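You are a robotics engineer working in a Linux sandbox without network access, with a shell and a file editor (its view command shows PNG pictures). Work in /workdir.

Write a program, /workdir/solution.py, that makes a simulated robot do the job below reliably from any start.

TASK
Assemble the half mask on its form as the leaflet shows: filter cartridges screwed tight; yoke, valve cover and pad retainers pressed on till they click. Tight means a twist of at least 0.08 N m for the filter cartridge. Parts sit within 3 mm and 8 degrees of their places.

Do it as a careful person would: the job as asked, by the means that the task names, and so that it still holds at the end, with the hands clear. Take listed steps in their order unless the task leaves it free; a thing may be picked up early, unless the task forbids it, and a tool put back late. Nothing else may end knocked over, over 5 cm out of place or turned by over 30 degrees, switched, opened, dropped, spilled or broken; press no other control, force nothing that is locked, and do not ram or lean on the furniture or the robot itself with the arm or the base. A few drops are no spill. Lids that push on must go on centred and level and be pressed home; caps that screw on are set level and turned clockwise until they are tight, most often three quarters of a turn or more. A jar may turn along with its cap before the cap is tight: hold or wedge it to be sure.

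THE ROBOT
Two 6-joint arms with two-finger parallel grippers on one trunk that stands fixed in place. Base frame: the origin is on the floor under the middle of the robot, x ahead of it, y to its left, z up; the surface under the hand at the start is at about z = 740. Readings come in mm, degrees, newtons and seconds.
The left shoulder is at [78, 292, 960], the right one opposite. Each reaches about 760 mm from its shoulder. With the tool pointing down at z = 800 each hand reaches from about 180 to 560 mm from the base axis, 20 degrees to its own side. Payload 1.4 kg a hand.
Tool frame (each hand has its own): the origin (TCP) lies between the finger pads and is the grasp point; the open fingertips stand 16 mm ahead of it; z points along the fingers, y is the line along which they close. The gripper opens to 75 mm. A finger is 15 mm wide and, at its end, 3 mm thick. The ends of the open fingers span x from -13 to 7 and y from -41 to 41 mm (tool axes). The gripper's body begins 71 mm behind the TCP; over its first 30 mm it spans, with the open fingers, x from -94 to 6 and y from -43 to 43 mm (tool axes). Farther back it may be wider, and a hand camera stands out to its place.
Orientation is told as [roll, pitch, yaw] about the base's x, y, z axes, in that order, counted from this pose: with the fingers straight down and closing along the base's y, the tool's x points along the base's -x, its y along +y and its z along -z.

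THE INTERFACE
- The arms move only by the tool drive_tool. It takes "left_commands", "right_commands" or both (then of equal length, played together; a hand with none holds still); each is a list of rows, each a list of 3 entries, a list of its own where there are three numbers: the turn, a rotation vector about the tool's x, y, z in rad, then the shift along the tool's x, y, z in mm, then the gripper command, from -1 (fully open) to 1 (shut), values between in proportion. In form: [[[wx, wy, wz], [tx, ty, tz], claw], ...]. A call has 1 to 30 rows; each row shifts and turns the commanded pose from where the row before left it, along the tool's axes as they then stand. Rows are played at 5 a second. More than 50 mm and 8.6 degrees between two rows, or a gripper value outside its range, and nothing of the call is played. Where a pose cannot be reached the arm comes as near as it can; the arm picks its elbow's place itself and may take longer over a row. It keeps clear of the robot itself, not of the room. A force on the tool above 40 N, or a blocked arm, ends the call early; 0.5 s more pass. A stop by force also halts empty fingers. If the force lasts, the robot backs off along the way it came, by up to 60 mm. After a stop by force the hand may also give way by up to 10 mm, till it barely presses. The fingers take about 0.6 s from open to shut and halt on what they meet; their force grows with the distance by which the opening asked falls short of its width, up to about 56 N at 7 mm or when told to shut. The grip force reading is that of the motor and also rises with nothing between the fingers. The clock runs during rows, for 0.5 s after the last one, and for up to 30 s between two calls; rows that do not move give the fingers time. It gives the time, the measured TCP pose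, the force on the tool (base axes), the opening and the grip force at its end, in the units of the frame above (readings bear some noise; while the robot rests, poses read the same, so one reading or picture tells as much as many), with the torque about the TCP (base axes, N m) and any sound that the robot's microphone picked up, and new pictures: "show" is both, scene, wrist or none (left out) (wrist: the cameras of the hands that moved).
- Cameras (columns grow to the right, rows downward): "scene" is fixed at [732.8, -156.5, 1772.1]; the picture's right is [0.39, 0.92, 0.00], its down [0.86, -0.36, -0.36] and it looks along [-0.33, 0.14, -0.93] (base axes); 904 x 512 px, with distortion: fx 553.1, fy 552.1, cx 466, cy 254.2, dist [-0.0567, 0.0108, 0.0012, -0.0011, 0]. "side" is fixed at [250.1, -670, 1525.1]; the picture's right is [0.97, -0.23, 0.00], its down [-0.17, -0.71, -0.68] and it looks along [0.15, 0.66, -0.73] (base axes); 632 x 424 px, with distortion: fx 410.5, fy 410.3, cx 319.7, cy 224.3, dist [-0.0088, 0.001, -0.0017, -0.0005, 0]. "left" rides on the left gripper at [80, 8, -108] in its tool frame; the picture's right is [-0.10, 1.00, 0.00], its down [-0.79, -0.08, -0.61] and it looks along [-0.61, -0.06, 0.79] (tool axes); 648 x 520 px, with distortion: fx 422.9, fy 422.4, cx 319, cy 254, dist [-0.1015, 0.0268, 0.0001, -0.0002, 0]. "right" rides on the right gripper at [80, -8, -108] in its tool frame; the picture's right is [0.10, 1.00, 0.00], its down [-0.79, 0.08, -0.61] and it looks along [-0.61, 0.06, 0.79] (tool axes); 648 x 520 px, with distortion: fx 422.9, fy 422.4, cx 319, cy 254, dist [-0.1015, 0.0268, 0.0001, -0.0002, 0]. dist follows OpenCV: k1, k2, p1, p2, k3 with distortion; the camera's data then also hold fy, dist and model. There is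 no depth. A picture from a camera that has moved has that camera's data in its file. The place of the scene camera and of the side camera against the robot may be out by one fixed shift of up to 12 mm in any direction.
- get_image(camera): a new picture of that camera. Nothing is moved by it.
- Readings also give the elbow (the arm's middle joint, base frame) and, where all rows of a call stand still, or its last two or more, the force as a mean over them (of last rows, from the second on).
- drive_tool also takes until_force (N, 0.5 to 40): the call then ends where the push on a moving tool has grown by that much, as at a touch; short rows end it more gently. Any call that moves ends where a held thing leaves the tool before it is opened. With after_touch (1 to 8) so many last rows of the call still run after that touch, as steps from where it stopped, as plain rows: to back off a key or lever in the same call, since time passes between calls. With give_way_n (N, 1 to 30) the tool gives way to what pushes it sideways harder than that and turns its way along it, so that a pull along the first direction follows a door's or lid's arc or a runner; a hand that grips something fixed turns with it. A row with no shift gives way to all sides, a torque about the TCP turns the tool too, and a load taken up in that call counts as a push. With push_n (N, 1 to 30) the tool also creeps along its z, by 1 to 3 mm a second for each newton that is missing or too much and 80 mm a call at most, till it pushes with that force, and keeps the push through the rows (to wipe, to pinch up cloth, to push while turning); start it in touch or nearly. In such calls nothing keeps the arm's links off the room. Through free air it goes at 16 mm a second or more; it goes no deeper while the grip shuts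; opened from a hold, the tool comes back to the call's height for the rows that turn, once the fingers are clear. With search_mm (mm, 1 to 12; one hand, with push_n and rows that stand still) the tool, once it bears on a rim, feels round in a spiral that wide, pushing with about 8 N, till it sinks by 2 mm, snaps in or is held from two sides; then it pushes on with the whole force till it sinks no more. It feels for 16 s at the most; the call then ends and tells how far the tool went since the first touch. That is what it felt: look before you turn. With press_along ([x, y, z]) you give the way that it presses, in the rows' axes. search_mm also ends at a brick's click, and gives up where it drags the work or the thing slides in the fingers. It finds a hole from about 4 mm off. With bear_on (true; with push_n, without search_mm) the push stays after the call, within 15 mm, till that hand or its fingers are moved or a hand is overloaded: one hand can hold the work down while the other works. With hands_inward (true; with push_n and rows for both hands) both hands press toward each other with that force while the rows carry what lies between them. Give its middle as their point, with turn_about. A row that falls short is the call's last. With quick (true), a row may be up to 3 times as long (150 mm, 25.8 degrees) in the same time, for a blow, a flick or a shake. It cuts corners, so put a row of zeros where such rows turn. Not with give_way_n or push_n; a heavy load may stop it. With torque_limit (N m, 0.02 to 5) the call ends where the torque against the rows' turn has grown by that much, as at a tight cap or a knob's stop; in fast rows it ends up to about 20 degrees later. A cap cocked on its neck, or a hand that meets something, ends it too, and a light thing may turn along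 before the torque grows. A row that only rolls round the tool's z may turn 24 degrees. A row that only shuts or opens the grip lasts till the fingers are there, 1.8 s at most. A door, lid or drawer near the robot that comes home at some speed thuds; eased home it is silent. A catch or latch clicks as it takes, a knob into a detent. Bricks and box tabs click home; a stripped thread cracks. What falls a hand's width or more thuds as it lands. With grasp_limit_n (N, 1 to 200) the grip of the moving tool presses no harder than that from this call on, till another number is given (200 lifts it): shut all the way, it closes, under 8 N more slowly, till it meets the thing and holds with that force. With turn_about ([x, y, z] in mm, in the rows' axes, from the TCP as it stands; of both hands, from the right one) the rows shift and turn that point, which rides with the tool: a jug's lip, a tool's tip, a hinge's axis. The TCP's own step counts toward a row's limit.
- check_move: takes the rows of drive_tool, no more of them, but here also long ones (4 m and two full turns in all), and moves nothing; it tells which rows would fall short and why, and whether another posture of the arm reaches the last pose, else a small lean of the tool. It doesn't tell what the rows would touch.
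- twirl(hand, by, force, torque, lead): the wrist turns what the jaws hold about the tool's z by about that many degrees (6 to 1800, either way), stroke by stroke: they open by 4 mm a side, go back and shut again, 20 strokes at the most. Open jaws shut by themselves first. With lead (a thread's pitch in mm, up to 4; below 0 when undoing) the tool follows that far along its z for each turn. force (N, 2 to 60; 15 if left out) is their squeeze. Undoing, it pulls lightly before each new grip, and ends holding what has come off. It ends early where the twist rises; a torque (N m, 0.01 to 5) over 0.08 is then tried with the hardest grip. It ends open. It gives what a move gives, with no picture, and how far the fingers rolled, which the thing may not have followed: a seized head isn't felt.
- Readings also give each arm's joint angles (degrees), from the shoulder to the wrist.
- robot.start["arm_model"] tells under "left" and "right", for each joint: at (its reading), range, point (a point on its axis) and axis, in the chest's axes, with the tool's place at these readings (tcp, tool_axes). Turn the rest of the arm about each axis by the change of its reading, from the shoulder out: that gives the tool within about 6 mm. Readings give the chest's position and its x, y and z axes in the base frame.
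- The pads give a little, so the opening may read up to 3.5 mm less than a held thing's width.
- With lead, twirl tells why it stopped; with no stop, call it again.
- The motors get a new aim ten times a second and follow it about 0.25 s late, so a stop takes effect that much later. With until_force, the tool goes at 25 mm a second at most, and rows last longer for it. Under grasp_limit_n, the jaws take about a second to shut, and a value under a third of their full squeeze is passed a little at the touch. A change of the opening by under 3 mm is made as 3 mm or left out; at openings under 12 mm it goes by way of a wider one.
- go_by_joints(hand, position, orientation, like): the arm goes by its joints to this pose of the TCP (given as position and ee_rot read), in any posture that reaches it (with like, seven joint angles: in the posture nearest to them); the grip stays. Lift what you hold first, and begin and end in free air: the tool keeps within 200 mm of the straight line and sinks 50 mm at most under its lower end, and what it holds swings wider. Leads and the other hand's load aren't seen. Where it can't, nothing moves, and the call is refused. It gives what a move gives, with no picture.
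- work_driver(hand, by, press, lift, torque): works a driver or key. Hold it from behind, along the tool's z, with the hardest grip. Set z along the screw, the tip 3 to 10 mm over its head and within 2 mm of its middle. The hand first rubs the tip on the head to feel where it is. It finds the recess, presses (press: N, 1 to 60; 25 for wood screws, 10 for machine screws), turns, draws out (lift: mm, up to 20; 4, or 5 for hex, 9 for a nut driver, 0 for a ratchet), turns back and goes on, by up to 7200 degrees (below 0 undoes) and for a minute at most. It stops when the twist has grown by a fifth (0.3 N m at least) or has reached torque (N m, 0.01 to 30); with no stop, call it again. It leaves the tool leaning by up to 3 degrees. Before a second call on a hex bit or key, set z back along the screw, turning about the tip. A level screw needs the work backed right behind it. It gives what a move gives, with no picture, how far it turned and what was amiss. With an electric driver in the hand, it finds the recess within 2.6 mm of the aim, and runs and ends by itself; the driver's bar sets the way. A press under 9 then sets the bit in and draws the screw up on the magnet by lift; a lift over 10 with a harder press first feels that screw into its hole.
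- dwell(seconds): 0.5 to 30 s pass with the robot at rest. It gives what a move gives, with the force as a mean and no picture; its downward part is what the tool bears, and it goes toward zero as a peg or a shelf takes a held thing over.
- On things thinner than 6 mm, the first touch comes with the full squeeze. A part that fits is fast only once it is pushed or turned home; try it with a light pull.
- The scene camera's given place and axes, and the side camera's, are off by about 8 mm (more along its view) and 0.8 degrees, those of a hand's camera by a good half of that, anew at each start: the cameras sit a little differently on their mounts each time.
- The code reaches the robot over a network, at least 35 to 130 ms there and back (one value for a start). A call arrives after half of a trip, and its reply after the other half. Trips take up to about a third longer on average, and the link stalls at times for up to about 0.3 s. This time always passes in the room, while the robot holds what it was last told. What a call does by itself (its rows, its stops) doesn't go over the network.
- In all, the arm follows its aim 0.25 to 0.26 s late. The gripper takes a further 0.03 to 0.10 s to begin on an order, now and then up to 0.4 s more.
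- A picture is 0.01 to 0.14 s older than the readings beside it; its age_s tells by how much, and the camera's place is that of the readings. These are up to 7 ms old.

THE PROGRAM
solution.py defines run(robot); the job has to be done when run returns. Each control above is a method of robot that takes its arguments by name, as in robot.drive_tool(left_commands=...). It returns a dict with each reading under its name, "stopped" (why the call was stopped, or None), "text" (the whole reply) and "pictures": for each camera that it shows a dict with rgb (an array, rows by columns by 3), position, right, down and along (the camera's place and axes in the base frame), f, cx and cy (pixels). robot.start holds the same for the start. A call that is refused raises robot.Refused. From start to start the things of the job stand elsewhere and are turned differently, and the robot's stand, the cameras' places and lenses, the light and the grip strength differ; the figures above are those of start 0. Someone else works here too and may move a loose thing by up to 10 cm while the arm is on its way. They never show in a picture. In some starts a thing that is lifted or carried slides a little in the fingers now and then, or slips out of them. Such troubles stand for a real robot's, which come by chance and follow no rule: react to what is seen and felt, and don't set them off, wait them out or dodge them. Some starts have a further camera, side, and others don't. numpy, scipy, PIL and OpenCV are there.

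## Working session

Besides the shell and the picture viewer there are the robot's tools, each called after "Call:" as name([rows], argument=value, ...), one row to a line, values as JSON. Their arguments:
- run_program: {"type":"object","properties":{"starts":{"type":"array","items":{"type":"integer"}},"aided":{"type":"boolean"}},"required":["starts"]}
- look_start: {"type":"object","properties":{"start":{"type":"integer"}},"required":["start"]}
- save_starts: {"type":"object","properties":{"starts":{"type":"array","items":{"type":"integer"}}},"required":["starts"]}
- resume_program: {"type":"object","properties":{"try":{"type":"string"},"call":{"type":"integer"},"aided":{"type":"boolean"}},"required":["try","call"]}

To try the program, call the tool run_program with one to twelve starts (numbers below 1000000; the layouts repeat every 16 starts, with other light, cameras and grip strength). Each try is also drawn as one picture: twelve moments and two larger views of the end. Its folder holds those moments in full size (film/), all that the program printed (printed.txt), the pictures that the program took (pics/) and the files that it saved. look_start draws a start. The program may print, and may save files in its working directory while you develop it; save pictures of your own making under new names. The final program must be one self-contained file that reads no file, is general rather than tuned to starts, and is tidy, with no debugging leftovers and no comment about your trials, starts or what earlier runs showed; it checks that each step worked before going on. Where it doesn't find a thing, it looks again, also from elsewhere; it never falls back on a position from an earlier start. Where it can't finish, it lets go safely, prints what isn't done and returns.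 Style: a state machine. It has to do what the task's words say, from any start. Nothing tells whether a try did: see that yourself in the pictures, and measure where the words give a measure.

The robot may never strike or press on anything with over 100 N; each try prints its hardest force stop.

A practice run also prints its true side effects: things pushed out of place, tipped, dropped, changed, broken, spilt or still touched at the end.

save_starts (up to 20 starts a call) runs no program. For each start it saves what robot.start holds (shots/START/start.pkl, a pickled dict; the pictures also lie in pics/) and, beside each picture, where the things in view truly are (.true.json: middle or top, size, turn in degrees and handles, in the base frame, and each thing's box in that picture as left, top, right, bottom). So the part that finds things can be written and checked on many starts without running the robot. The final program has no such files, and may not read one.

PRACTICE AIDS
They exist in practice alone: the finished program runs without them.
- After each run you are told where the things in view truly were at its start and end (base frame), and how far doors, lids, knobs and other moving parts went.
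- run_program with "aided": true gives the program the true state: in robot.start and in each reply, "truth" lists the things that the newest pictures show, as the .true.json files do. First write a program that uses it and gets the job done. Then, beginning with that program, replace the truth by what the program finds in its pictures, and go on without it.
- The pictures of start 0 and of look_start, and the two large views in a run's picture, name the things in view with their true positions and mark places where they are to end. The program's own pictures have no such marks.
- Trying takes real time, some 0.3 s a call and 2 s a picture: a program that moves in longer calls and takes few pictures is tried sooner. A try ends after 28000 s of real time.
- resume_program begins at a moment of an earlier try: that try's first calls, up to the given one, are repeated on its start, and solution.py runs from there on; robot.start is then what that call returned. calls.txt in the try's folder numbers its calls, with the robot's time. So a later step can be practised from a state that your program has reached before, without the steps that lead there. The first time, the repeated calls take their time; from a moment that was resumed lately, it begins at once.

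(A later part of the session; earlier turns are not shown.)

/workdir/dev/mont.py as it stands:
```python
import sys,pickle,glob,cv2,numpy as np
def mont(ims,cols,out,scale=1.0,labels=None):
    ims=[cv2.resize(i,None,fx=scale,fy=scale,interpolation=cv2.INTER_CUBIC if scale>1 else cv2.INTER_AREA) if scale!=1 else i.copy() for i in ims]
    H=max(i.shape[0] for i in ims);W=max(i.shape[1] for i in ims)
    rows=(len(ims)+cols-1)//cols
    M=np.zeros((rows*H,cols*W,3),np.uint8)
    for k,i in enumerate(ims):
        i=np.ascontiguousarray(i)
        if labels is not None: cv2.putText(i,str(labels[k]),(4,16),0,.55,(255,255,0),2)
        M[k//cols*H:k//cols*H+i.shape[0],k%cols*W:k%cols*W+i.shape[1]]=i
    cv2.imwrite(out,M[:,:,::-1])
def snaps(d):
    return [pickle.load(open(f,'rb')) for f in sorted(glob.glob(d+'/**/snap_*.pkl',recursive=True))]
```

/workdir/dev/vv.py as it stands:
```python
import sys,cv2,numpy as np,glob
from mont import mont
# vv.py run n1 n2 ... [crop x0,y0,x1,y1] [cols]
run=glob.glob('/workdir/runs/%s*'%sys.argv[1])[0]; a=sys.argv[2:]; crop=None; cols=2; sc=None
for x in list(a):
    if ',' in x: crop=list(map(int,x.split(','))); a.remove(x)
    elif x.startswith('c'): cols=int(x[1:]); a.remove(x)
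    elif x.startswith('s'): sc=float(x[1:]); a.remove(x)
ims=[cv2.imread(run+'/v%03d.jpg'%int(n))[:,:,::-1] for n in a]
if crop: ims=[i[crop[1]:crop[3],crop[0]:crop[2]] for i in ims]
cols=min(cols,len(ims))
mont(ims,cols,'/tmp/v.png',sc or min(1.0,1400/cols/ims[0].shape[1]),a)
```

```bash
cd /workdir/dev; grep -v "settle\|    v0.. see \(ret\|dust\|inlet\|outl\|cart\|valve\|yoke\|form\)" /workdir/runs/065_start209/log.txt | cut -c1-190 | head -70
```

```text
== c0 t0 wall 1 cpu 2 SURVEY facepiece None | 
  things form fix 570,-122 | leafle fix 731,-145 | facepi loo 525,286 | yoke loo 641,222 | outlet loo 591,125 | inlet  loo 561,36 | inlet  loo 661,-26 | valve  loo 289,76 | cartri loo 376,-1
== c3 t8 wall 7 cpu 4 CALIBRATE facepiece None | masfac:506,289,773/-43/0
      grip [75] moved [-0.8 -0.7 -0.8]
  offsets [ -1.88  -0.56  -0.14   2.13  -1.25   1.93   0.76  -0.99  -0.17  -0.96   0.68   3.1  739.81   0.     0.01   0.01  -4.61   3.57   2.77] [array([  83.91,    8.44, -102.67]), array([ 
== c22 t52 wall 41 cpu 7 SURVEY facepiece None | masfac:506,289,773/-43/0 lea:810,-144,873/-90/0
  things form fix 557,-112 | leafle fix 716,-132 | facepi loo 508,296 | yoke loo 624,232 | outlet loo 574,138 | inlet  loo 545,47 | inlet  loo 647,-14 | valve  loo 274,83 | cartri loo 363,-1
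== c24 t58 wall 48 cpu 9 CHOOSE facepiece None | masfac:506,289,773/-43/0
  plan inlet valve [647.54 -14.9 ] 2.1 left tilt 53 w 9 loose 0 spot [455.  60.]
== c24 t58 wall 52 cpu 10 FETCH facepiece left | masfac:506,289,773/-43/0
      relax [] moved [ 0.9 -0.8  0.3]
    v010 load inlet valve OK s 0.92 n 50 sur 1.1 moved [ 0.2 -0.   0. ] [-0.2 -2.   0.3] w 6.5
== c47 t90 wall 76 cpu 11 STAGE facepiece left | masfac:506,289,773/-43/0 lea:810,-144,873/-90/0
    v011 load inlet valve OK s 0.86 n 50 sur 0.8 moved [ 0.1 -0.   0. ] [-0.1  0.7  0.1] w 6.5
      relax [] moved [1.  0.  1.3]
      grip [24.7] moved [-0.5  0.1 -0.8]
== c54 t105 wall 90 cpu 11 CHOOSE facepiece left | masfac:506,289,773/-43/0 lea:810,-144,873/-90/0
  plan facepiece [507.23 296.35] 13.8 left tilt 41 w 30.7 loose 0 spot None
== c54 t105 wall 91 cpu 12 FETCH facepiece left | masfac:506,289,773/-43/0 lea:810,-144,873/-90/0
      grip [53.7] moved [ 1.4 -0.2  1.7]
    v013 see facepiece OK s 0.74 n 585 sur 2.5 at [497.  298.3 740.8] 48.8 drift [ 0.8 -0.3  0.8]
== c57 t113 wall 99 cpu 13 CHOOSE facepiece left | masfac:506,289,773/-43/0
  plan facepiece [497.03 298.31] 13.7 left tilt 41 w 30.7 loose 0 spot None
== c57 t113 wall 100 cpu 14 FETCH facepiece left | masfac:506,289,773/-43/0
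    v014 see facepiece OK s 0.76 n 599 sur 1.5 at [496.9 298.  741. ] 49.0 drift [ 0.5 -0.1  0.7]
    v015 see facepiece OK s 0.68 n 583 sur 1.3 at [497.  297.3 741.1] 48.9 drift [0.6 0.5 0.5]
    v016 see facepiece OK s 0.63 n 528 sur 1.4 at [497.2 296.9 741.2] 48.9 drift [0.7 0.2 0.6]
      grip [33.7] moved [-0.1  0.2 -1.5]
    v017 load facepiece OK s 0.57 n 480 sur 1.0 moved [ 0.7 -0.1  0. ] [ 0.2  0.1 -0. ] w 29.2
== c75 t136 wall 120 cpu 15 OFFER facepiece left | masfac:504,289,796/-43/0
  t=140 c76 STOPPED stopped in row 13 (left hand): the held thing left the tool; the commanded pose is now the measured one
  t=140 c76 reply {'stopped in row 13 (left hand)': 'the held thing left the tool; the commanded pose is now the measured one'}
!! OFFER: the facepiece slipped out of the fingers
== c76 t140 wall 124 cpu 16 RECOVER facepiece left | masfac:504,289,796/-43/0
== c77 t141 wall 125 cpu 16 SURVEY facepiece left | masfac:504,289,796/-43/0
  things form fix 556,-112 | leafle fix 716,-130 | facepi mis 589,83 | yoke loo 618,233 | outlet loo 570,138 | inlet  loo 542,46 | inlet  loo 458,56 | valve  loo 271,80 | cartri loo 363,-161
== c82 t156 wall 140 cpu 19 CHOOSE facepiece left | 
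== c82 t156 wall 140 cpu 19 HUNT facepiece left | 
    v018 anyhow [523. 358. 771.] -> 0.25 [506. 380. 758.] lean 17 | 
    v018 anyhow [691.  91. 775.] -> 0.48 [660.  60. 746.] lean 29 | 
    v019 anyhow [947. 251. 771.] -> 0.51 [944. 238. 722.] lean 19 | 
    v019 anyhow [ 693. -249.  779.] -> 0.49 [ 688. -269.  823.] lean 11 | 
    v019 anyhow [690.  40. 775.] -> 0.46 [664.  26. 741.] lean 30 | 
    v020 anyhow [ 701. -310.  791.] -> 0.25 [ 691. -281.  811.] lean 19 | 
    v020 anyhow [ 698. -124.  785.] -> 0.30 [ 706. -109.  810.] lean 20 | 
    v021 anyhow [ 705. -301.  801.] -> 0.32 [ 731. -272.  818.] lean 24 | 
    v021 anyhow [694.  20. 783.] -> 0.42 [670.   2. 742.] lean 38 | 
    v021 anyhow [ 695. -165.  785.] -> 0.41 [ 665. -179.  753.] lean 39 | 
    v022 anyhow [512. 377. 771.] -> 0.25 [494. 388. 784.] lean 11 | 
    v022 anyhow [933. 313. 771.] -> 0.54 [938. 322. 768.] lean 10 | 
      grip [75] moved [ 0.1 -0.6  0.8]
    v023 anyhow [949. 202. 771.] -> 0.62 [940. 166. 725.] lean 19 | 
    v023 anyhow [691. -95. 779.] -> 0.43 [678. -82. 739.] lean 27 | 
    v023 anyhow [691.  46. 777.] -> 0.37 [690.  24. 811.] lean 21 | 
    v023 anyhow [554. -29. 781.] -> 0.26 [557. -21. 800.] lean 18 | 
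    v024 anyhow [ 701. -310.  791.] -> 0.26 [ 704. -290.  818.] lean 20 | 
    v024 anyhow [ 699. -128.  787.] -> 0.33 [ 709. -114.  813.] lean 23 | 
      grip [75] moved [ 0.4 -0.2  1.6]
    v025 anyhow [696.   5. 783.] -> 0.34 [740.   6. 789.] lean 40 | 
    v025 anyhow [ 698. -144.  787.] -> 0.45 [ 709. -154.  826.] lean 35 | 
    v026 anyhow [546. 369. 771.] -> 0.40 [553. 328. 760.] lean 30 | 
    v026 anyhow [453. 363. 771.] -> 0.37 [480. 359. 798.] lean 31 | 
    v026 anyhow [682.  62. 771.] -> 0.54 [662.  57. 728.] lean 28 | 
    v027 anyhow [526. 354. 771.] -> 0.30 [532. 319. 769.] lean 39 | 
    v027 anyhow [937. 327. 771.] -> 0.59 [922. 330. 728.] lean 22 | 
    v027 anyhow [732.  86. 849.] -> 0.57 [725. 113. 806.] lean 23 | 
    v028 anyhow [527. 340. 771.] -> 0.59 [532. 365. 776.] lean 32 | 
    v029 see facepiece FAIL s 0.25 n 388 sur 4.7 at [514.7 368.  747.8] -35.7 drift [0. 0. 0.]
    v030 anyhow [546. 344. 771.] -> 0.31 [523. 369. 758.] lean 22 | 
    v030 anyhow [ 702. -248.  791.] -> 0.42 [ 698. -224.  733.] lean 40 | 
```

View /workdir/runs/065_start209/film.png

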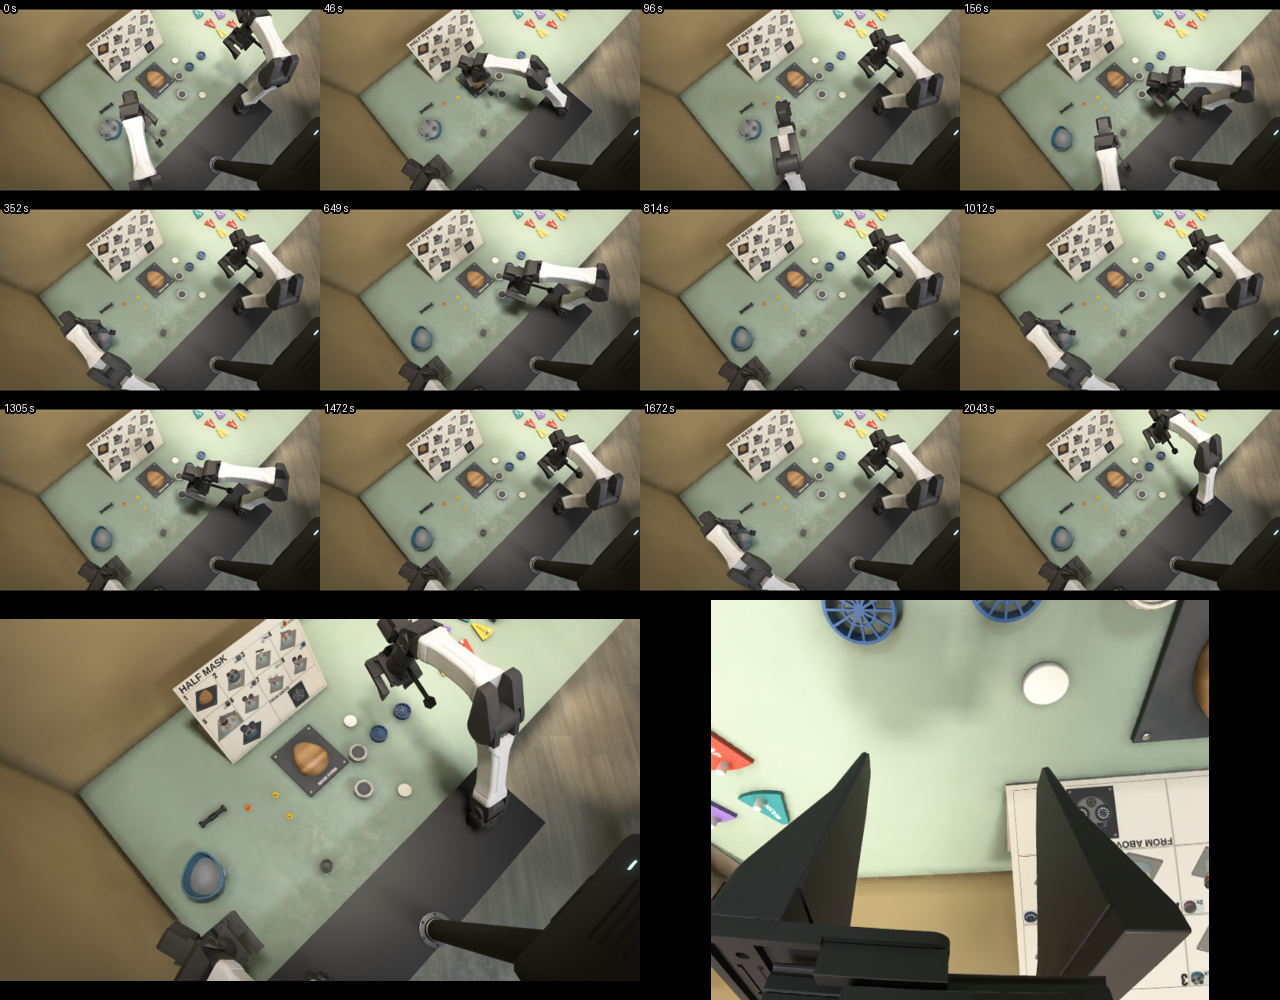

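```bash
cd /workdir/dev
grep -n "^==\|^!!\|see facepiece" /workdir/runs/065_start209/log.txt | cut -c1-130 | sed -n '18,60p'; ls /workdir/runs/065_start209/v*.jpg | wc -l; python vv.py 065_start209 18 22 26 27 28 29 c3 s0.35
```

```text
69:== c77 t141 wall 125 cpu 16 SURVEY facepiece left | masfac:504,289,796/-43/0
71:== c82 t156 wall 140 cpu 19 CHOOSE facepiece left | 
72:== c82 t156 wall 140 cpu 19 HUNT facepiece left | 
102:    v029 see facepiece FAIL s 0.25 n 388 sur 4.7 at [514.7 368.  747.8] -35.7 drift [0. 0. 0.]
120:== c141 t724 wall 1533 cpu 1049 CHOOSE facepiece left | 
121:== c141 t724 wall 1533 cpu 1049 CHOOSE facepiece left | 
122:!! CHOOSE: no facepiece is to be seen
123:== c141 t724 wall 1533 cpu 1049 RECOVER facepiece left | 
124:== c142 t755 wall 1544 cpu 1049 SURVEY facepiece left | 
126:== c147 t769 wall 1556 cpu 1054 CHOOSE facepiece left | 
128:== c148 t777 wall 1560 cpu 1055 FETCH facepiece left | 
129:    v035 see facepiece FAIL s 0.21 n 622 sur 3.1 at [476.7 348.6 741.2] -4.7 drift [0. 0. 0.]
130:!! FETCH: the facepiece is not where it was
131:== c151 t783 wall 1585 cpu 1078 RECOVER facepiece left | 
132:== c153 t810 wall 1595 cpu 1078 SURVEY facepiece left | 
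134:== c158 t824 wall 1607 cpu 1082 CHOOSE facepiece left | 
135:== c158 t824 wall 1607 cpu 1082 HUNT facepiece left | 
183:== c213 t1379 wall 2983 cpu 2226 CHOOSE facepiece left | 
184:== c213 t1379 wall 2983 cpu 2226 CHOOSE facepiece left | 
185:!! CHOOSE: no facepiece is to be seen
186:== c213 t1379 wall 2983 cpu 2226 RECOVER facepiece left | 
187:== c214 t1410 wall 2994 cpu 2226 SURVEY facepiece left | 
189:== c219 t1425 wall 3007 cpu 2231 CHOOSE facepiece left | 
191:== c220 t1434 wall 3013 cpu 2233 FETCH facepiece left | 
192:    v052 see facepiece FAIL s 0.23 n 689 sur 2.6 at [467.4 343.7 741.2] 149.0 drift [0. 0. 0.]
193:!! FETCH: the facepiece is not where it was
194:== c223 t1440 wall 3039 cpu 2255 RECOVER facepiece left | 
196:== c225 t1466 wall 3050 cpu 2255 SURVEY facepiece left | 
198:== c230 t1482 wall 3066 cpu 2260 CHOOSE facepiece left | 
199:== c230 t1482 wall 3066 cpu 2260 HUNT facepiece left | 
249:== c287 t2042 wall 4427 cpu 3341 CHOOSE facepiece left | 
250:== c287 t2042 wall 4427 cpu 3341 CHOOSE facepiece left | 
251:!! CHOOSE: no facepiece is to be seen
252:== end c287 t2042 wall 4427 done 0 troubles [9, 0, 0, 0, 0, 0, 0, 0, 0, 0, 0, 0]
69
```

View /tmp/v.png

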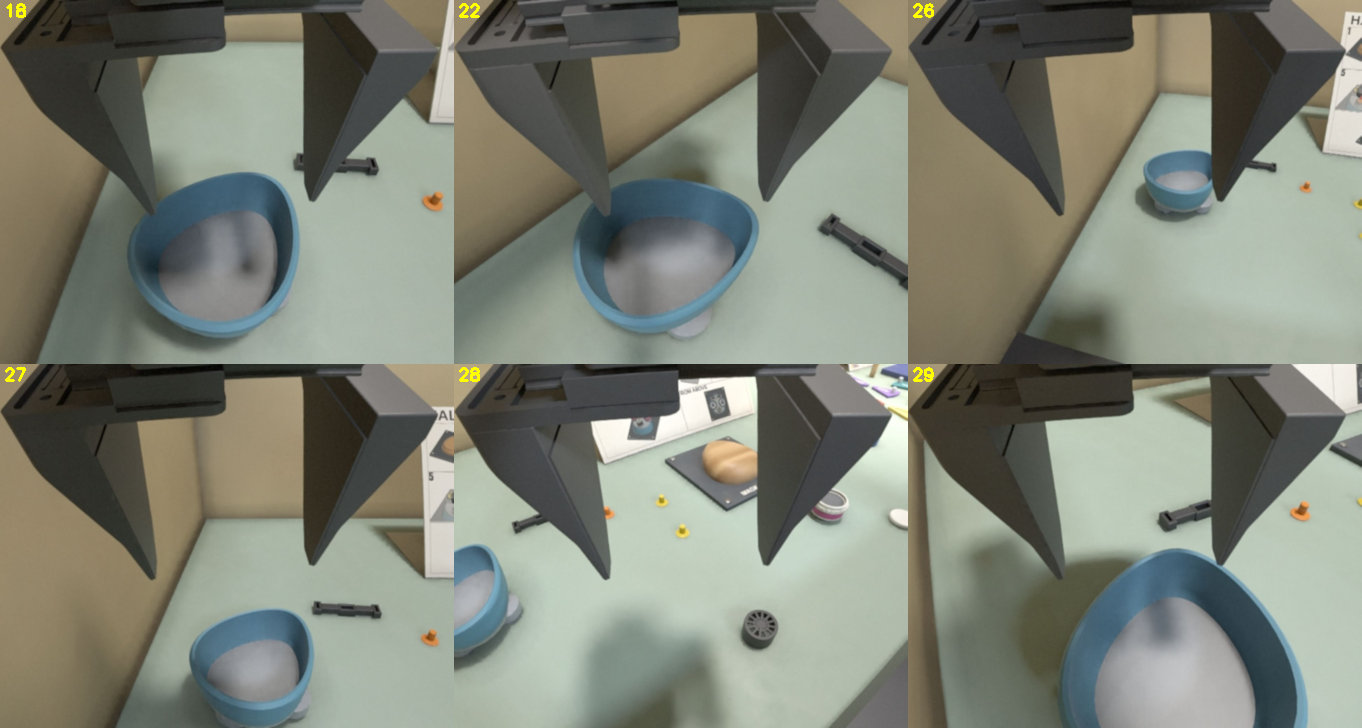

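```bash
cd /workdir/dev; ls; wc -l src/*; cat src/s90_job.py
```

```text
P.json
aik.py
arg.txt
bak
base.py
build.sh
cal2.py
cal3.py
cal9.py
calib.py
calrep.py
cfg.py
cfg2.py
cfg3.py
cfg4.py
cfg5.py
d1.py
d2.py
d3.py
dbg.py
dbg_v1.py
drop.py
drop2.py
dv.py
dv2.py
e1.py
e2.py
e3.py
e4.py
e5.py
eq.py
eq2.py
eye1.py
eye2.py
form1.py
hand.pkl
hl.sh
kin.py
lg.sh
mont.py
mot0.py
mot1.py
off.py
p1.py
p7.py
pl.py
sag.pkl
shapes_dev.py
src
src_v1
st.py
sub.py
sv.py
t1.py
t10.py
t11.py
t12.py
t13.py
t14.py
t2.py
t20.py
t3.py
t4.py
t5.py
t6.py
t7.py
t8.py
t9.py
tr.py
vv.py
x0.py
x1.py
x10.py
x11.py
x12.py
x13.py
x14.py
x15.py
x16.py
x2.py
x3.py
x4.py
x5.py
x6.py
x7.py
x8.py
x9.py
xlib.py
y1.py
y10.py
y2.py
y3.py
y4.py
y5.py
y6.py
y7.py
y8.py
y9.py
    95 src/s10_math.py
   131 src/s20_shape.py
   162 src/s25_parts.py
   194 src/s30_fit.py
    57 src/s40_kinematics.py
    78 src/s50_map.py
   146 src/s55_things.py
   282 src/s60_arm.py
   173 src/s65_search.py
   377 src/s70_bench.py
   228 src/s80_plan.py
   447 src/s90_job.py
  2370 total


# ---------------------------------------------------------------- the job

def leaflet_seats(form):
    """The seats in the leaflet's order."""
    stand = Seat(FORM, None, (0, 0, 0), 0)
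    stand.part = form
    mask = Seat(FACEPIECE, stand, (0, 0, PLATE[2]), 16, within=1.2)
    sides = [PORTS["left"], PORTS["right"]]
    cartridges = [Seat(CARTRIDGE, mask, (*port, 57.7), 9, rest=6, within=0.5, screwed=True) for port in sides]
    return [mask,
            Seat(YOKE, mask, (*LUG, 52), 10.1, rest=1.2, yaw=90, within=0.6, span=21, leans=tuple(range(-20, 21, 4))),
            Seat(OUTLET, mask, (*PORTS["chin"], 62.6), 4.1),
            *[Seat(INLET, mask, (*port, 62.6), 4.1) for port in sides],
            Seat(COVER, mask, (*PORTS["chin"], 58.4), 8.3, rest=1.2, span=10),
            *cartridges,
            *[Seat(PAD, cartridge, (0, 0, 32), 4, within=0.8) for cartridge in cartridges],
            *[Seat(RETAINER, cartridge, (0, 0, 31.8), 5, rest=1.2, span=10) for cartridge in cartridges]]


State = enum.Enum("State", ["SURVEY", "CALIBRATE", "CHOOSE", "HUNT", "DRAG", "FETCH", "STAGE", "OFFER", "INSPECT",
                            "RETAKE", "PRESS", "SCREW", "RECOVER", "FINISH", "END"])


class Job:
    """The state machine. Each state is a method that gives the next state; a Trouble leads to RECOVER."""

    PATIENCE = 10  # troubles at one seat, after which the job is given up

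    def __init__(self, robot):
        self.robot, self.mishaps = robot, (Trouble, ValueError, robot.Refused)
        parts = [FACEPIECE, YOKE, OUTLET, INLET, INLET, COVER] + 2 * [CARTRIDGE, PAD, RETAINER]
        self.bench = Bench(robot, [FORM, LEAFLET, *parts])
        self.seats = leaflet_seats(self.bench.all(FORM)[0])
        self.state, self.calibrated, self.hunted, self.shaken = State.SURVEY, False, False, False
        self.arm, self.thing, self.carry, self.clicked = None, None, None, False

    @property
    def seat(self):
        return next((seat for seat in self.seats if not seat.done), None)

    def step(self):
        try:
            self.state = getattr(self, self.state.name.lower())()
        except self.mishaps as trouble:
            print(f"{self.state.name}: {trouble}")
            if self.seat is None or self.seat.troubles >= self.PATIENCE + 3:
                self.state = State.FINISH
            else:
                self.seat.troubles += 1
                self.state, self.shaken = State.RECOVER, self.shaken or self.state is State.OFFER

    # ---- finding the parts

    def survey(self):
        """After a trouble, a part that does not show plainly is left to the hunt, unless that has just failed."""
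        bench, kind = self.bench, self.seat.kind
        if self.calibrated and self.seat.troubles and not self.hunted:
            bench.survey([], wary=kind)
        else:
            bench.survey([kind] if bench.all(FORM, "fixed") else [FORM, kind])
        if not bench.all(FORM, "fixed"):
            raise Trouble("the form is not to be seen")
        self.hunted = False
        return State.CHOOSE if self.calibrated else State.CALIBRATE

    def calibrate(self):
        """Each hand looks at the form from several sides, which tells its camera's place and its joints' offsets.
        All else builds on these fits, so they have to be good ones."""
        bench, form, ready = self.bench, self.bench.all(FORM)[0], set()
        for arm, (turn, distance) in itertools.product(bench.arms.values(), ((0, 290), (-35, 270), (35, 250))):
            view = bench.look_at(arm, raised(form.place, 20)[:3, 3], turn, distance)
            fit = view and arm.eye_found and bench.fit(arm, view, form)
            if fit and fit.count > 100 and fit.score > 0.78 - 0.05 * self.seat.troubles:
                bench.take_in(arm, view, form, fit)
                bench.see_loose(arm, view)
                ready.add(arm)
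        if len(ready) < len(bench.arms):
            raise Trouble("a hand does not see the form well")
        self.calibrated = True
        return State.SURVEY

    def choose(self):
        bench, seat = self.bench, self.seat
        if seat is None or seat.troubles >= self.PATIENCE or seat.rounds >= 4 * self.PATIENCE:
            return State.FINISH
        seat.rounds += 1
        if seat.part:
            return State.INSPECT
        plans = [(plan_rescue(bench, thing), thing) for thing in bench.all(seat.kind, "stray")] or self.clearings()
        if not plans and bench.all(seat.kind, "missing") and not self.hunted:
            return State.HUNT
        if not plans and self.shaken:
            self.doubt_unfastened()
            return State.CHOOSE
        plans = plans or [(plan_carry(bench, thing, seat), thing) for thing in bench.all(seat.kind, "loose")]
        if not plans:
            raise Trouble(f"no {seat.kind.name} is to be seen")
        self.carry, self.thing = max(plans, key=lambda plan: plan[0].score)
        if self.carry.score < -90:
            return State.DRAG
        self.arm = bench.use(self.carry.arm)
        return State.FETCH

    def clearings(self):
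        """Carries for the parts that stand close behind the form, where the mask would shut them in."""
        if self.seat.kind is not FACEPIECE or self.seat.troubles > 2:
            return []
        others = [t for t in self.bench.things if t.state == "loose" and t.kind is not FACEPIECE]
        offsets = [(t.place - self.seat.place)[:2, 3] for t in others]
        behind = [thing for thing, (x, y) in zip(others, offsets) if x > 60 and np.hypot(x, y) < 160]
        plans = [(plan_clearing(self.bench, thing), thing) for thing in behind]
        return [(carry, thing) for carry, thing in plans if carry.score > -90]

    def doubt_unfastened(self):
        """After a mishap, the valves and pads that nothing holds down yet are to be inspected again."""
        self.shaken = False
        for seat in self.seats:
            if seat.done and seat.kind.softness:
                seat.done = any(other.done and (other.span or other.screwed) and other.base is seat.base
                                and np.allclose(other.local[:2, 3], seat.local[:2, 3]) for other in self.seats)

    def hunt(self):
        self.seat.troubles += 1
        self.hunted, self.shaken = not self.bench.hunt(self.bench.all(self.seat.kind, "missing")[0]), True
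        return State.CHOOSE

    # ---- carrying

    def find_again(self):
        """See the chosen part from nearby; tells whether it still lies as it was planned for."""
        thing, planned = self.thing, self.thing.place
        if not self.bench.see_anew(self.arm, self.arm.view(), thing):
            self.bench.disbelieve(thing)
            raise Trouble(f"the {thing.kind.name} is not where it was")
        return np.all(np.less(apart(planned, thing.place), 6))

    def drag(self):
        """Draw a part that no grip reaches over the table, with the shut fingertips behind it."""
        bench, thing = self.bench, self.thing
        plan = plan_drag(bench, thing)
        if plan is None:
            bench.disbelieve(thing)
            raise Trouble(f"the {thing.kind.name} seems to be out of reach")
        arm, T, shift = plan
        self.arm, touch = bench.use(arm), inv(thing.place) @ T
        arm.grip(75)
        bench.approach(arm, T, thing.kind.height + 35)
        if not self.find_again():
            return State.CHOOSE
        T = thing.place @ touch
        arm.grip(0, grasp_limit_n=10)
        arm.settle(raised(T, thing.kind.height + 2), TIP, 1.5, 2.5, tries=3)
        for goal, speed in ((T, 3), (moved(T, shift), 5), (moved(T, shift - 8 * unit(shift)), 3)):
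            arm.move(goal, speed, free=False)
        arm.move(raised(arm.seen_tool(), 25), speed=6)
        thing.state = "missing"
        self.seat.troubles += 1
        return State.SURVEY

    def fetch(self):
        bench, arm, thing = self.bench, self.arm, self.thing
        kind, grip, width, stray = thing.kind, self.carry.grip, self.carry.width, thing.state == "stray"
        over, flat = kind.height - kind.level + stray * 0.3 * width, np.clip(140 - lean_of(thing.place @ grip), 0, 18)
        arm.grip(opening(width))
        thing.bad_grips.append(thing.place @ grip)
        bench.approach(arm, thing.place @ grip, over + 45 - flat)
        if not self.find_again():
            thing.bad_grips.pop()
            return State.CHOOSE
        for height in (over + 8, 0, 0, 0, 0):
            if apart(arm.seen_tool(), thing.place @ grip)[0] < 1.5:
                break
            within, level = (2.5, 3.0) if height else (1.0, 1.3)
            arm.settle(raised(thing.place @ grip, height), within=within, level=level, tries=4)
            thing.loosen(0.3)
            if not bench.see(arm, arm.view(), thing) and height:
                raise Trouble(f"the {kind.name} is not where it was")
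        if kind.ledge:
            arm.grip(width + 3)
            arm.move(raised(thing.place @ grip, -kind.ledge), speed=2, free=False)
        arm.take(thing, grip, width)
        thing.bad_grips.clear()
        arm.move(raised(arm.seen_tool(), 25), speed=8)
        bench.see_load(arm, arm.view())
        return State.OFFER if self.carry.spot is None and not stray else State.STAGE

    def stage(self):
        """Set the held part down on the table, to be gripped anew. One that is not upright yet is looked for again."""
        bench, arm, thing = self.bench, self.arm, self.arm.load
        rest = plan_rest(bench, arm, plan_spot(bench, arm) if self.carry.spot is None else self.carry.spot)
        if rest is None:
            raise Trouble(f"the {thing.kind.name} cannot be set down")
        bench.approach(arm, rest @ inv(arm.in_hand), 22)
        bench.see_load(arm, arm.view())
        arm.move(raised(rest, -4) @ inv(arm.in_hand), speed=3, free=False)
        place = arm.seen_tool() @ arm.in_hand
        arm.relax()
        arm.let_go(16)
        thing.stands(upright((*place[:2, 3], bench.room.table), yaw_of(place)), 2.5)
        arm.move(raised(arm.seen_tool(), 28), speed=5)
        if lean_of(place) > 20:
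            thing.state, self.hunted = "missing", False
        else:
            bench.see_anew(arm, arm.view(), thing)
        return State.CHOOSE

    def sight(self, sunk=False):
        """The held part's pose against its seat, both from one picture. A sunk part may be hidden, as may the form."""
        bench, arm, seat = self.bench, self.arm, self.seat
        for _ in range(3):
            view = arm.view()
            base, load = bench.see(arm, view, seat.base.part), bench.see_load(arm, view)
            if (base or seat.base.kind is FORM) and (load or sunk):
                return inv(seat.place) @ arm.seen_tool() @ arm.in_hand
            seat.base.part.loosen(2, 3 if seat.screwed else 0.5)
        raise Trouble(f"the {seat.kind.name} or its seat is not to be seen")

    def align(self, stance, height):
        """Bring the held part to rest right over its seat. A cartridge that its thread has caught stays there."""
        arm, seat = self.arm, self.seat
        for tries in range(9):
            arm.settle(raised(seat.place, height) @ stance @ inv(arm.in_hand), arm.in_hand[:3, 3], seat.within, 2.0)
            miss = self.sight()[:3, 3] - raised(stance, height)[:3, 3]
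            if seat.screwed and miss[2] < seat.mouth - height:
                return arm.move(raised(arm.seen_tool(), -12), speed=3, free=False)
            if np.hypot(*miss[:2]) < seat.within + 0.04 * tries and abs(miss[2]) < 2.8:
                return
        raise Trouble(f"the {seat.kind.name} does not come to rest over its seat")

    def lower(self, stance):
        """Come down on the seat, less far if the part leans; gives None if it went in, else how it lies.
        One that snaps on may feel for its way."""
        arm, seat = self.arm, self.seat
        sunk = min(seat.mouth - 2.0, seat.rest + 4 + 0.25 * lean_of(stance))
        height = seat.rest - 2.5 + 0.018 * lean_of(stance) ** 2
        arm.move(raised(seat.place, height) @ stance @ inv(arm.in_hand), speed=3, free=False)
        lie = self.sight(sunk=True)
        if lie[2, 3] > sunk and seat.span:
            arm.feel_for_seat()
            lie = self.sight(sunk=True)
            if sunk < lie[2, 3] < seat.mouth - 2:
                arm.move(raised(arm.seen_tool(), seat.rest - lie[2, 3]), speed=2, free=False)
                lie = self.sight(sunk=True)
        return None if lie[2, 3] < sunk else lie

    def offer(self):
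        """Put the held part on its seat. A cartridge is let go just over its thread, so that nothing jolts the mask."""
        bench, arm, seat = self.bench, self.arm, self.seat
        stance = plan_stance(bench, arm, seat.place, [seat.base.part], seat.leans)
        if stance is None:
            raise Trouble(f"the {seat.kind.name} lies badly in the hand")
        seat.base.part.loosen(0.5, 0.2)
        bench.approach(arm, seat.place @ stance @ inv(arm.in_hand), seat.mouth + 20)
        if seat.screwed:
            arm.grip(0, grasp_limit_n=10)
        self.sight()
        arm.heard = ""
        for _ in range(6):
            self.align(stance, seat.mouth + (7.5 if seat.screwed else 5))
            stuck = None if seat.screwed else self.lower(stance)
            if stuck is None:
                break
            off_the_rim = np.clip(12 * (stuck[:2, 2] - stance[:2, 2]), -0.7, 0.7)
            stance[:2, 3] = np.clip(stance[:2, 3] + off_the_rim, -1.4, 1.4)
            arm.move(raised(arm.seen_tool(), 12), speed=4)
        else:
            raise Trouble(f"the {seat.kind.name} does not go on")
        for _ in range(3 * (seat.kind is PAD)):
            sunk = seat.mouth + 0.5 - apply(inv(seat.place) @ arm.seen_tool(), TIP)[2]
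            if sunk > 0:
                arm.move(raised(arm.seen_tool(), sunk + 0.6), speed=1.5, free=False)
        seat.part, seat.hold = arm.load, (arm, stance @ inv(arm.in_hand), self.carry.width)
        if not seat.screwed:
            arm.relax()
        arm.let_go(5 if seat.screwed or seat.kind.softness else 11)
        seat.part.stands(raised(seat.place, seat.rest), 1, 2, "fixed")
        if seat.screwed:
            arm.grip(68)
        arm.move(raised(arm.seen_tool(), 25), speed=4)
        self.clicked = "snap" in arm.heard
        return State.INSPECT

    # ---- checking and fastening

    def measure(self, seat, arm, view):
        """A placed part's offset from its seat, both from one picture; None if either does not show."""
        seat.base.part.loosen(0.5, 0.2)
        seat.part.stands(raised(seat.place, seat.rest / 2), 1.5, 1 + seat.rest / 2, "fixed")
        base, part = self.bench.see(arm, view, seat.base.part), self.bench.see(arm, view, seat.part)
        return inv(base.T @ seat.local) @ part.T if base and part else None

    def seated(self, height, aside=2.5):
        """Whether the part is seen at most that far over and beside its seat; in doubt, from elsewhere too."""
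        arm, seat = self.arm, self.seat
        for turn in (None, 0, 35, -35):
            view = arm.view() if turn is None else self.bench.look_at(arm, seat.place[:3, 3], turn, 210)
            lie = view and self.measure(seat, arm, view)
            if lie is not None and np.hypot(*lie[:2, 3]) < aside and lie[2, 3] < height:
                return True
        return False

    def inspect(self):
        seat = self.seat
        self.arm = self.bench.use(seat.hold[0])
        may_lean = seat.kind is YOKE and seat.troubles % 2 == 0
        if not (self.seated(6.5, 3.5) if may_lean else self.seated(seat.rest + 2.2)):
            return State.RETAKE
        if seat.screwed or seat.span:
            return State.SCREW if seat.screwed else State.PRESS
        seat.done = True
        return State.CHOOSE

    def retake(self):
        """Grip a part that lies askew on its seat as it was held before, and lift it off to begin anew."""
        bench, seat = self.bench, self.seat
        (arm, grip, width), part, seat.part = seat.hold, seat.part, None
        print(f"The {seat.kind.name} is not on its seat.")
        seat.troubles += 1
        self.arm, self.shaken, part.state = bench.use(arm), True, "missing"
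        arm.grip(opening(width))
        bench.approach(arm, seat.place @ grip, 45)
        bench.see(arm, arm.view(), seat.base.part)
        part.stands(raised(seat.place, seat.rest + 2.5), 2, 2, "missing")
        arm.settle(part.place @ grip, within=1.2, level=2.0, tries=3)
        arm.take(part, grip, width)
        if seat.screwed:
            arm.move(turned(arm.seen_tool(), Z * 25 * DEG, part.place[:3, 3]), speed=10, free=False)
        arm.move(raised(arm.seen_tool(), 25), speed=4)
        bench.see_load(arm, arm.view())
        return State.RECOVER

    def press(self):
        """Push with the fingertips, ever harder, till the part clicks. A second attempt ends in a short, hard push."""
        bench, seat = self.bench, self.seat
        part, height = seat.part, seat.kind.height + seat.rest
        beneath = [seat.base.part] + [s.part for s in self.seats if s.base is seat.base]
        facing = yaw_of(seat.base.part.place) if seat.kind.period else None
        arm, axes = plan_push(bench, apply(seat.place, Z * height), seat.span, beneath, facing)
        self.arm = bench.use(arm)

        def at(rise):
            return pose(apply(seat.place, Z * (height + rise)) - axes @ TIP, axes)

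        hover = 5 + 1.8 * max(apply(inv(seat.place), part.place[:3, 3])[2] - seat.rest - 0.7, 0)
        arm.grip(seat.span)
        bench.approach(arm, at(0), hover + 11)
        for _ in range(2):
            if not bench.see(arm, arm.view(), seat.base.part):
                raise Trouble(f"the seat of the {seat.kind.name} is not to be seen")
            arm.settle(at(hover), TIP, 1.0, 2.5)
        arm.heard = ""
        arm.move(at(-1), speed=3, free=False)
        T, force, stop = at(-1), 0, None
        slant, aims = (9, (6, 11, 15, 18, 34)) if seat.pressed else (5, (6, 10, 13, 16, 19, 22, 25, 30))
        way, seat.pressed = -Z + np.tan(slant * DEG) * unit((T[:3, 3] - waist(arm.hand)) * (1, 1, 0)), True
        for aim in aims:
            stop, force = arm.work([(T, way * f) for f in np.linspace(force, aim, 4)[1:]], TIP), aim
            if stop or "snap" in arm.heard or self.clicked and force > 12:
                break
        if not stop:
            arm.work([(T, way * f) for f in np.linspace(force, 0, 8)[1:]], TIP)
        arm.move(at(25))
        self.clicked |= "snap" in arm.heard
        if not self.clicked or not self.seated(2.2):
            raise Trouble(f"the {seat.kind.name} did not click home")
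        seat.done = True
        return State.CHOOSE

    def screw(self):
        """Turn a cartridge clockwise, stroke by stroke, till the twist stops the hand twice at the same place."""
        bench, seat = self.bench, self.seat
        part = seat.part
        arm, tilt, first, last = plan_strokes(bench, part)
        self.arm, home = bench.use(arm), part.kind.grip(0, 0, 0, tilt)
        point = apply(inv(home), 28 * Z)

        def at(azimuth):
            return upright(part.place[:3, 3], azimuth) @ home

        def stroke():
            start = yaw_of(arm.seen_tool() @ inv(home))
            arm.grip(0, grasp_limit_n=12)
            if abs(arm.width - part.kind.widths[0] + 1.5) > 5:
                raise Trouble("the fingers did not meet the cartridge")
            azimuths = start + (last - start) * eased(int(abs(last - start) / 3.6) + 1)
            arm.work([(at(start), -Z * force) for force in (2, 4)], point)
            stop = arm.work([(at(azimuth), -4 * Z) for azimuth in azimuths], point, torque_limit=0.25)
            end = yaw_of(arm.seen_tool() @ inv(home))
            if not stop:
                arm.work([(at(end), -Z * force) for force in (2, 0)], point)
            arm.grip(68)
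            back = end + (first - end) * eased(int(abs(first - end) / 6) + 2)
            arm.follow(joints_for(arm.hand, inv(arm.drift) @ np.array([at(azimuth) for azimuth in back])))
            return start - end, stop

        arm.grip(68)
        bench.approach(arm, at(first), 28)
        turned_by, stops = 0.0, 0
        while stops < 2:
            part.loosen(0.5, 1)
            if not bench.see(arm, arm.view(), part) or turned_by > 1300:
                raise Trouble("the cartridge does not draw down its thread")
            arm.settle(at(first), within=1.0, level=2.0, tries=3)
            angle, stop = stroke()
            turned_by, stops = turned_by + angle, (stops + 1 if angle < 25 else 1) if stop else 0
        arm.move(raised(arm.seen_tool(), 28), speed=6)
        if not self.seated(2.0):
            raise Trouble("the cartridge is stuck over its seat")
        seat.done = True
        return State.CHOOSE

    # ---- troubles and the end

    def recover(self):
        """Back off; a part that is still in the hand goes down on the table."""
        bench = self.bench
        for arm in bench.arms.values():
            if arm.load:
                bench.back_off(arm)
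                self.arm, self.carry = arm, Carry()
                return State.STAGE
        if self.arm:
            self.arm.grip(min(75, self.arm.width + 12))
            bench.back_off(self.arm)
        return State.SURVEY

    def finish(self):
        for seat in self.seats:
            if not seat.done:
                print(f"Not done: the {seat.kind.name} is not fitted.")
        for arm in self.bench.arms.values():
            try:
                if arm.load:
                    arm.let_go(12)
                self.bench.back_off(arm)
                self.bench.park(arm)
            except self.mishaps as trouble:
                print(f"The {arm.hand} hand stays where it is: {trouble}")
        return State.END


def run(robot):
    job = Job(robot)
    while job.state is not State.END:
        job.step()
```

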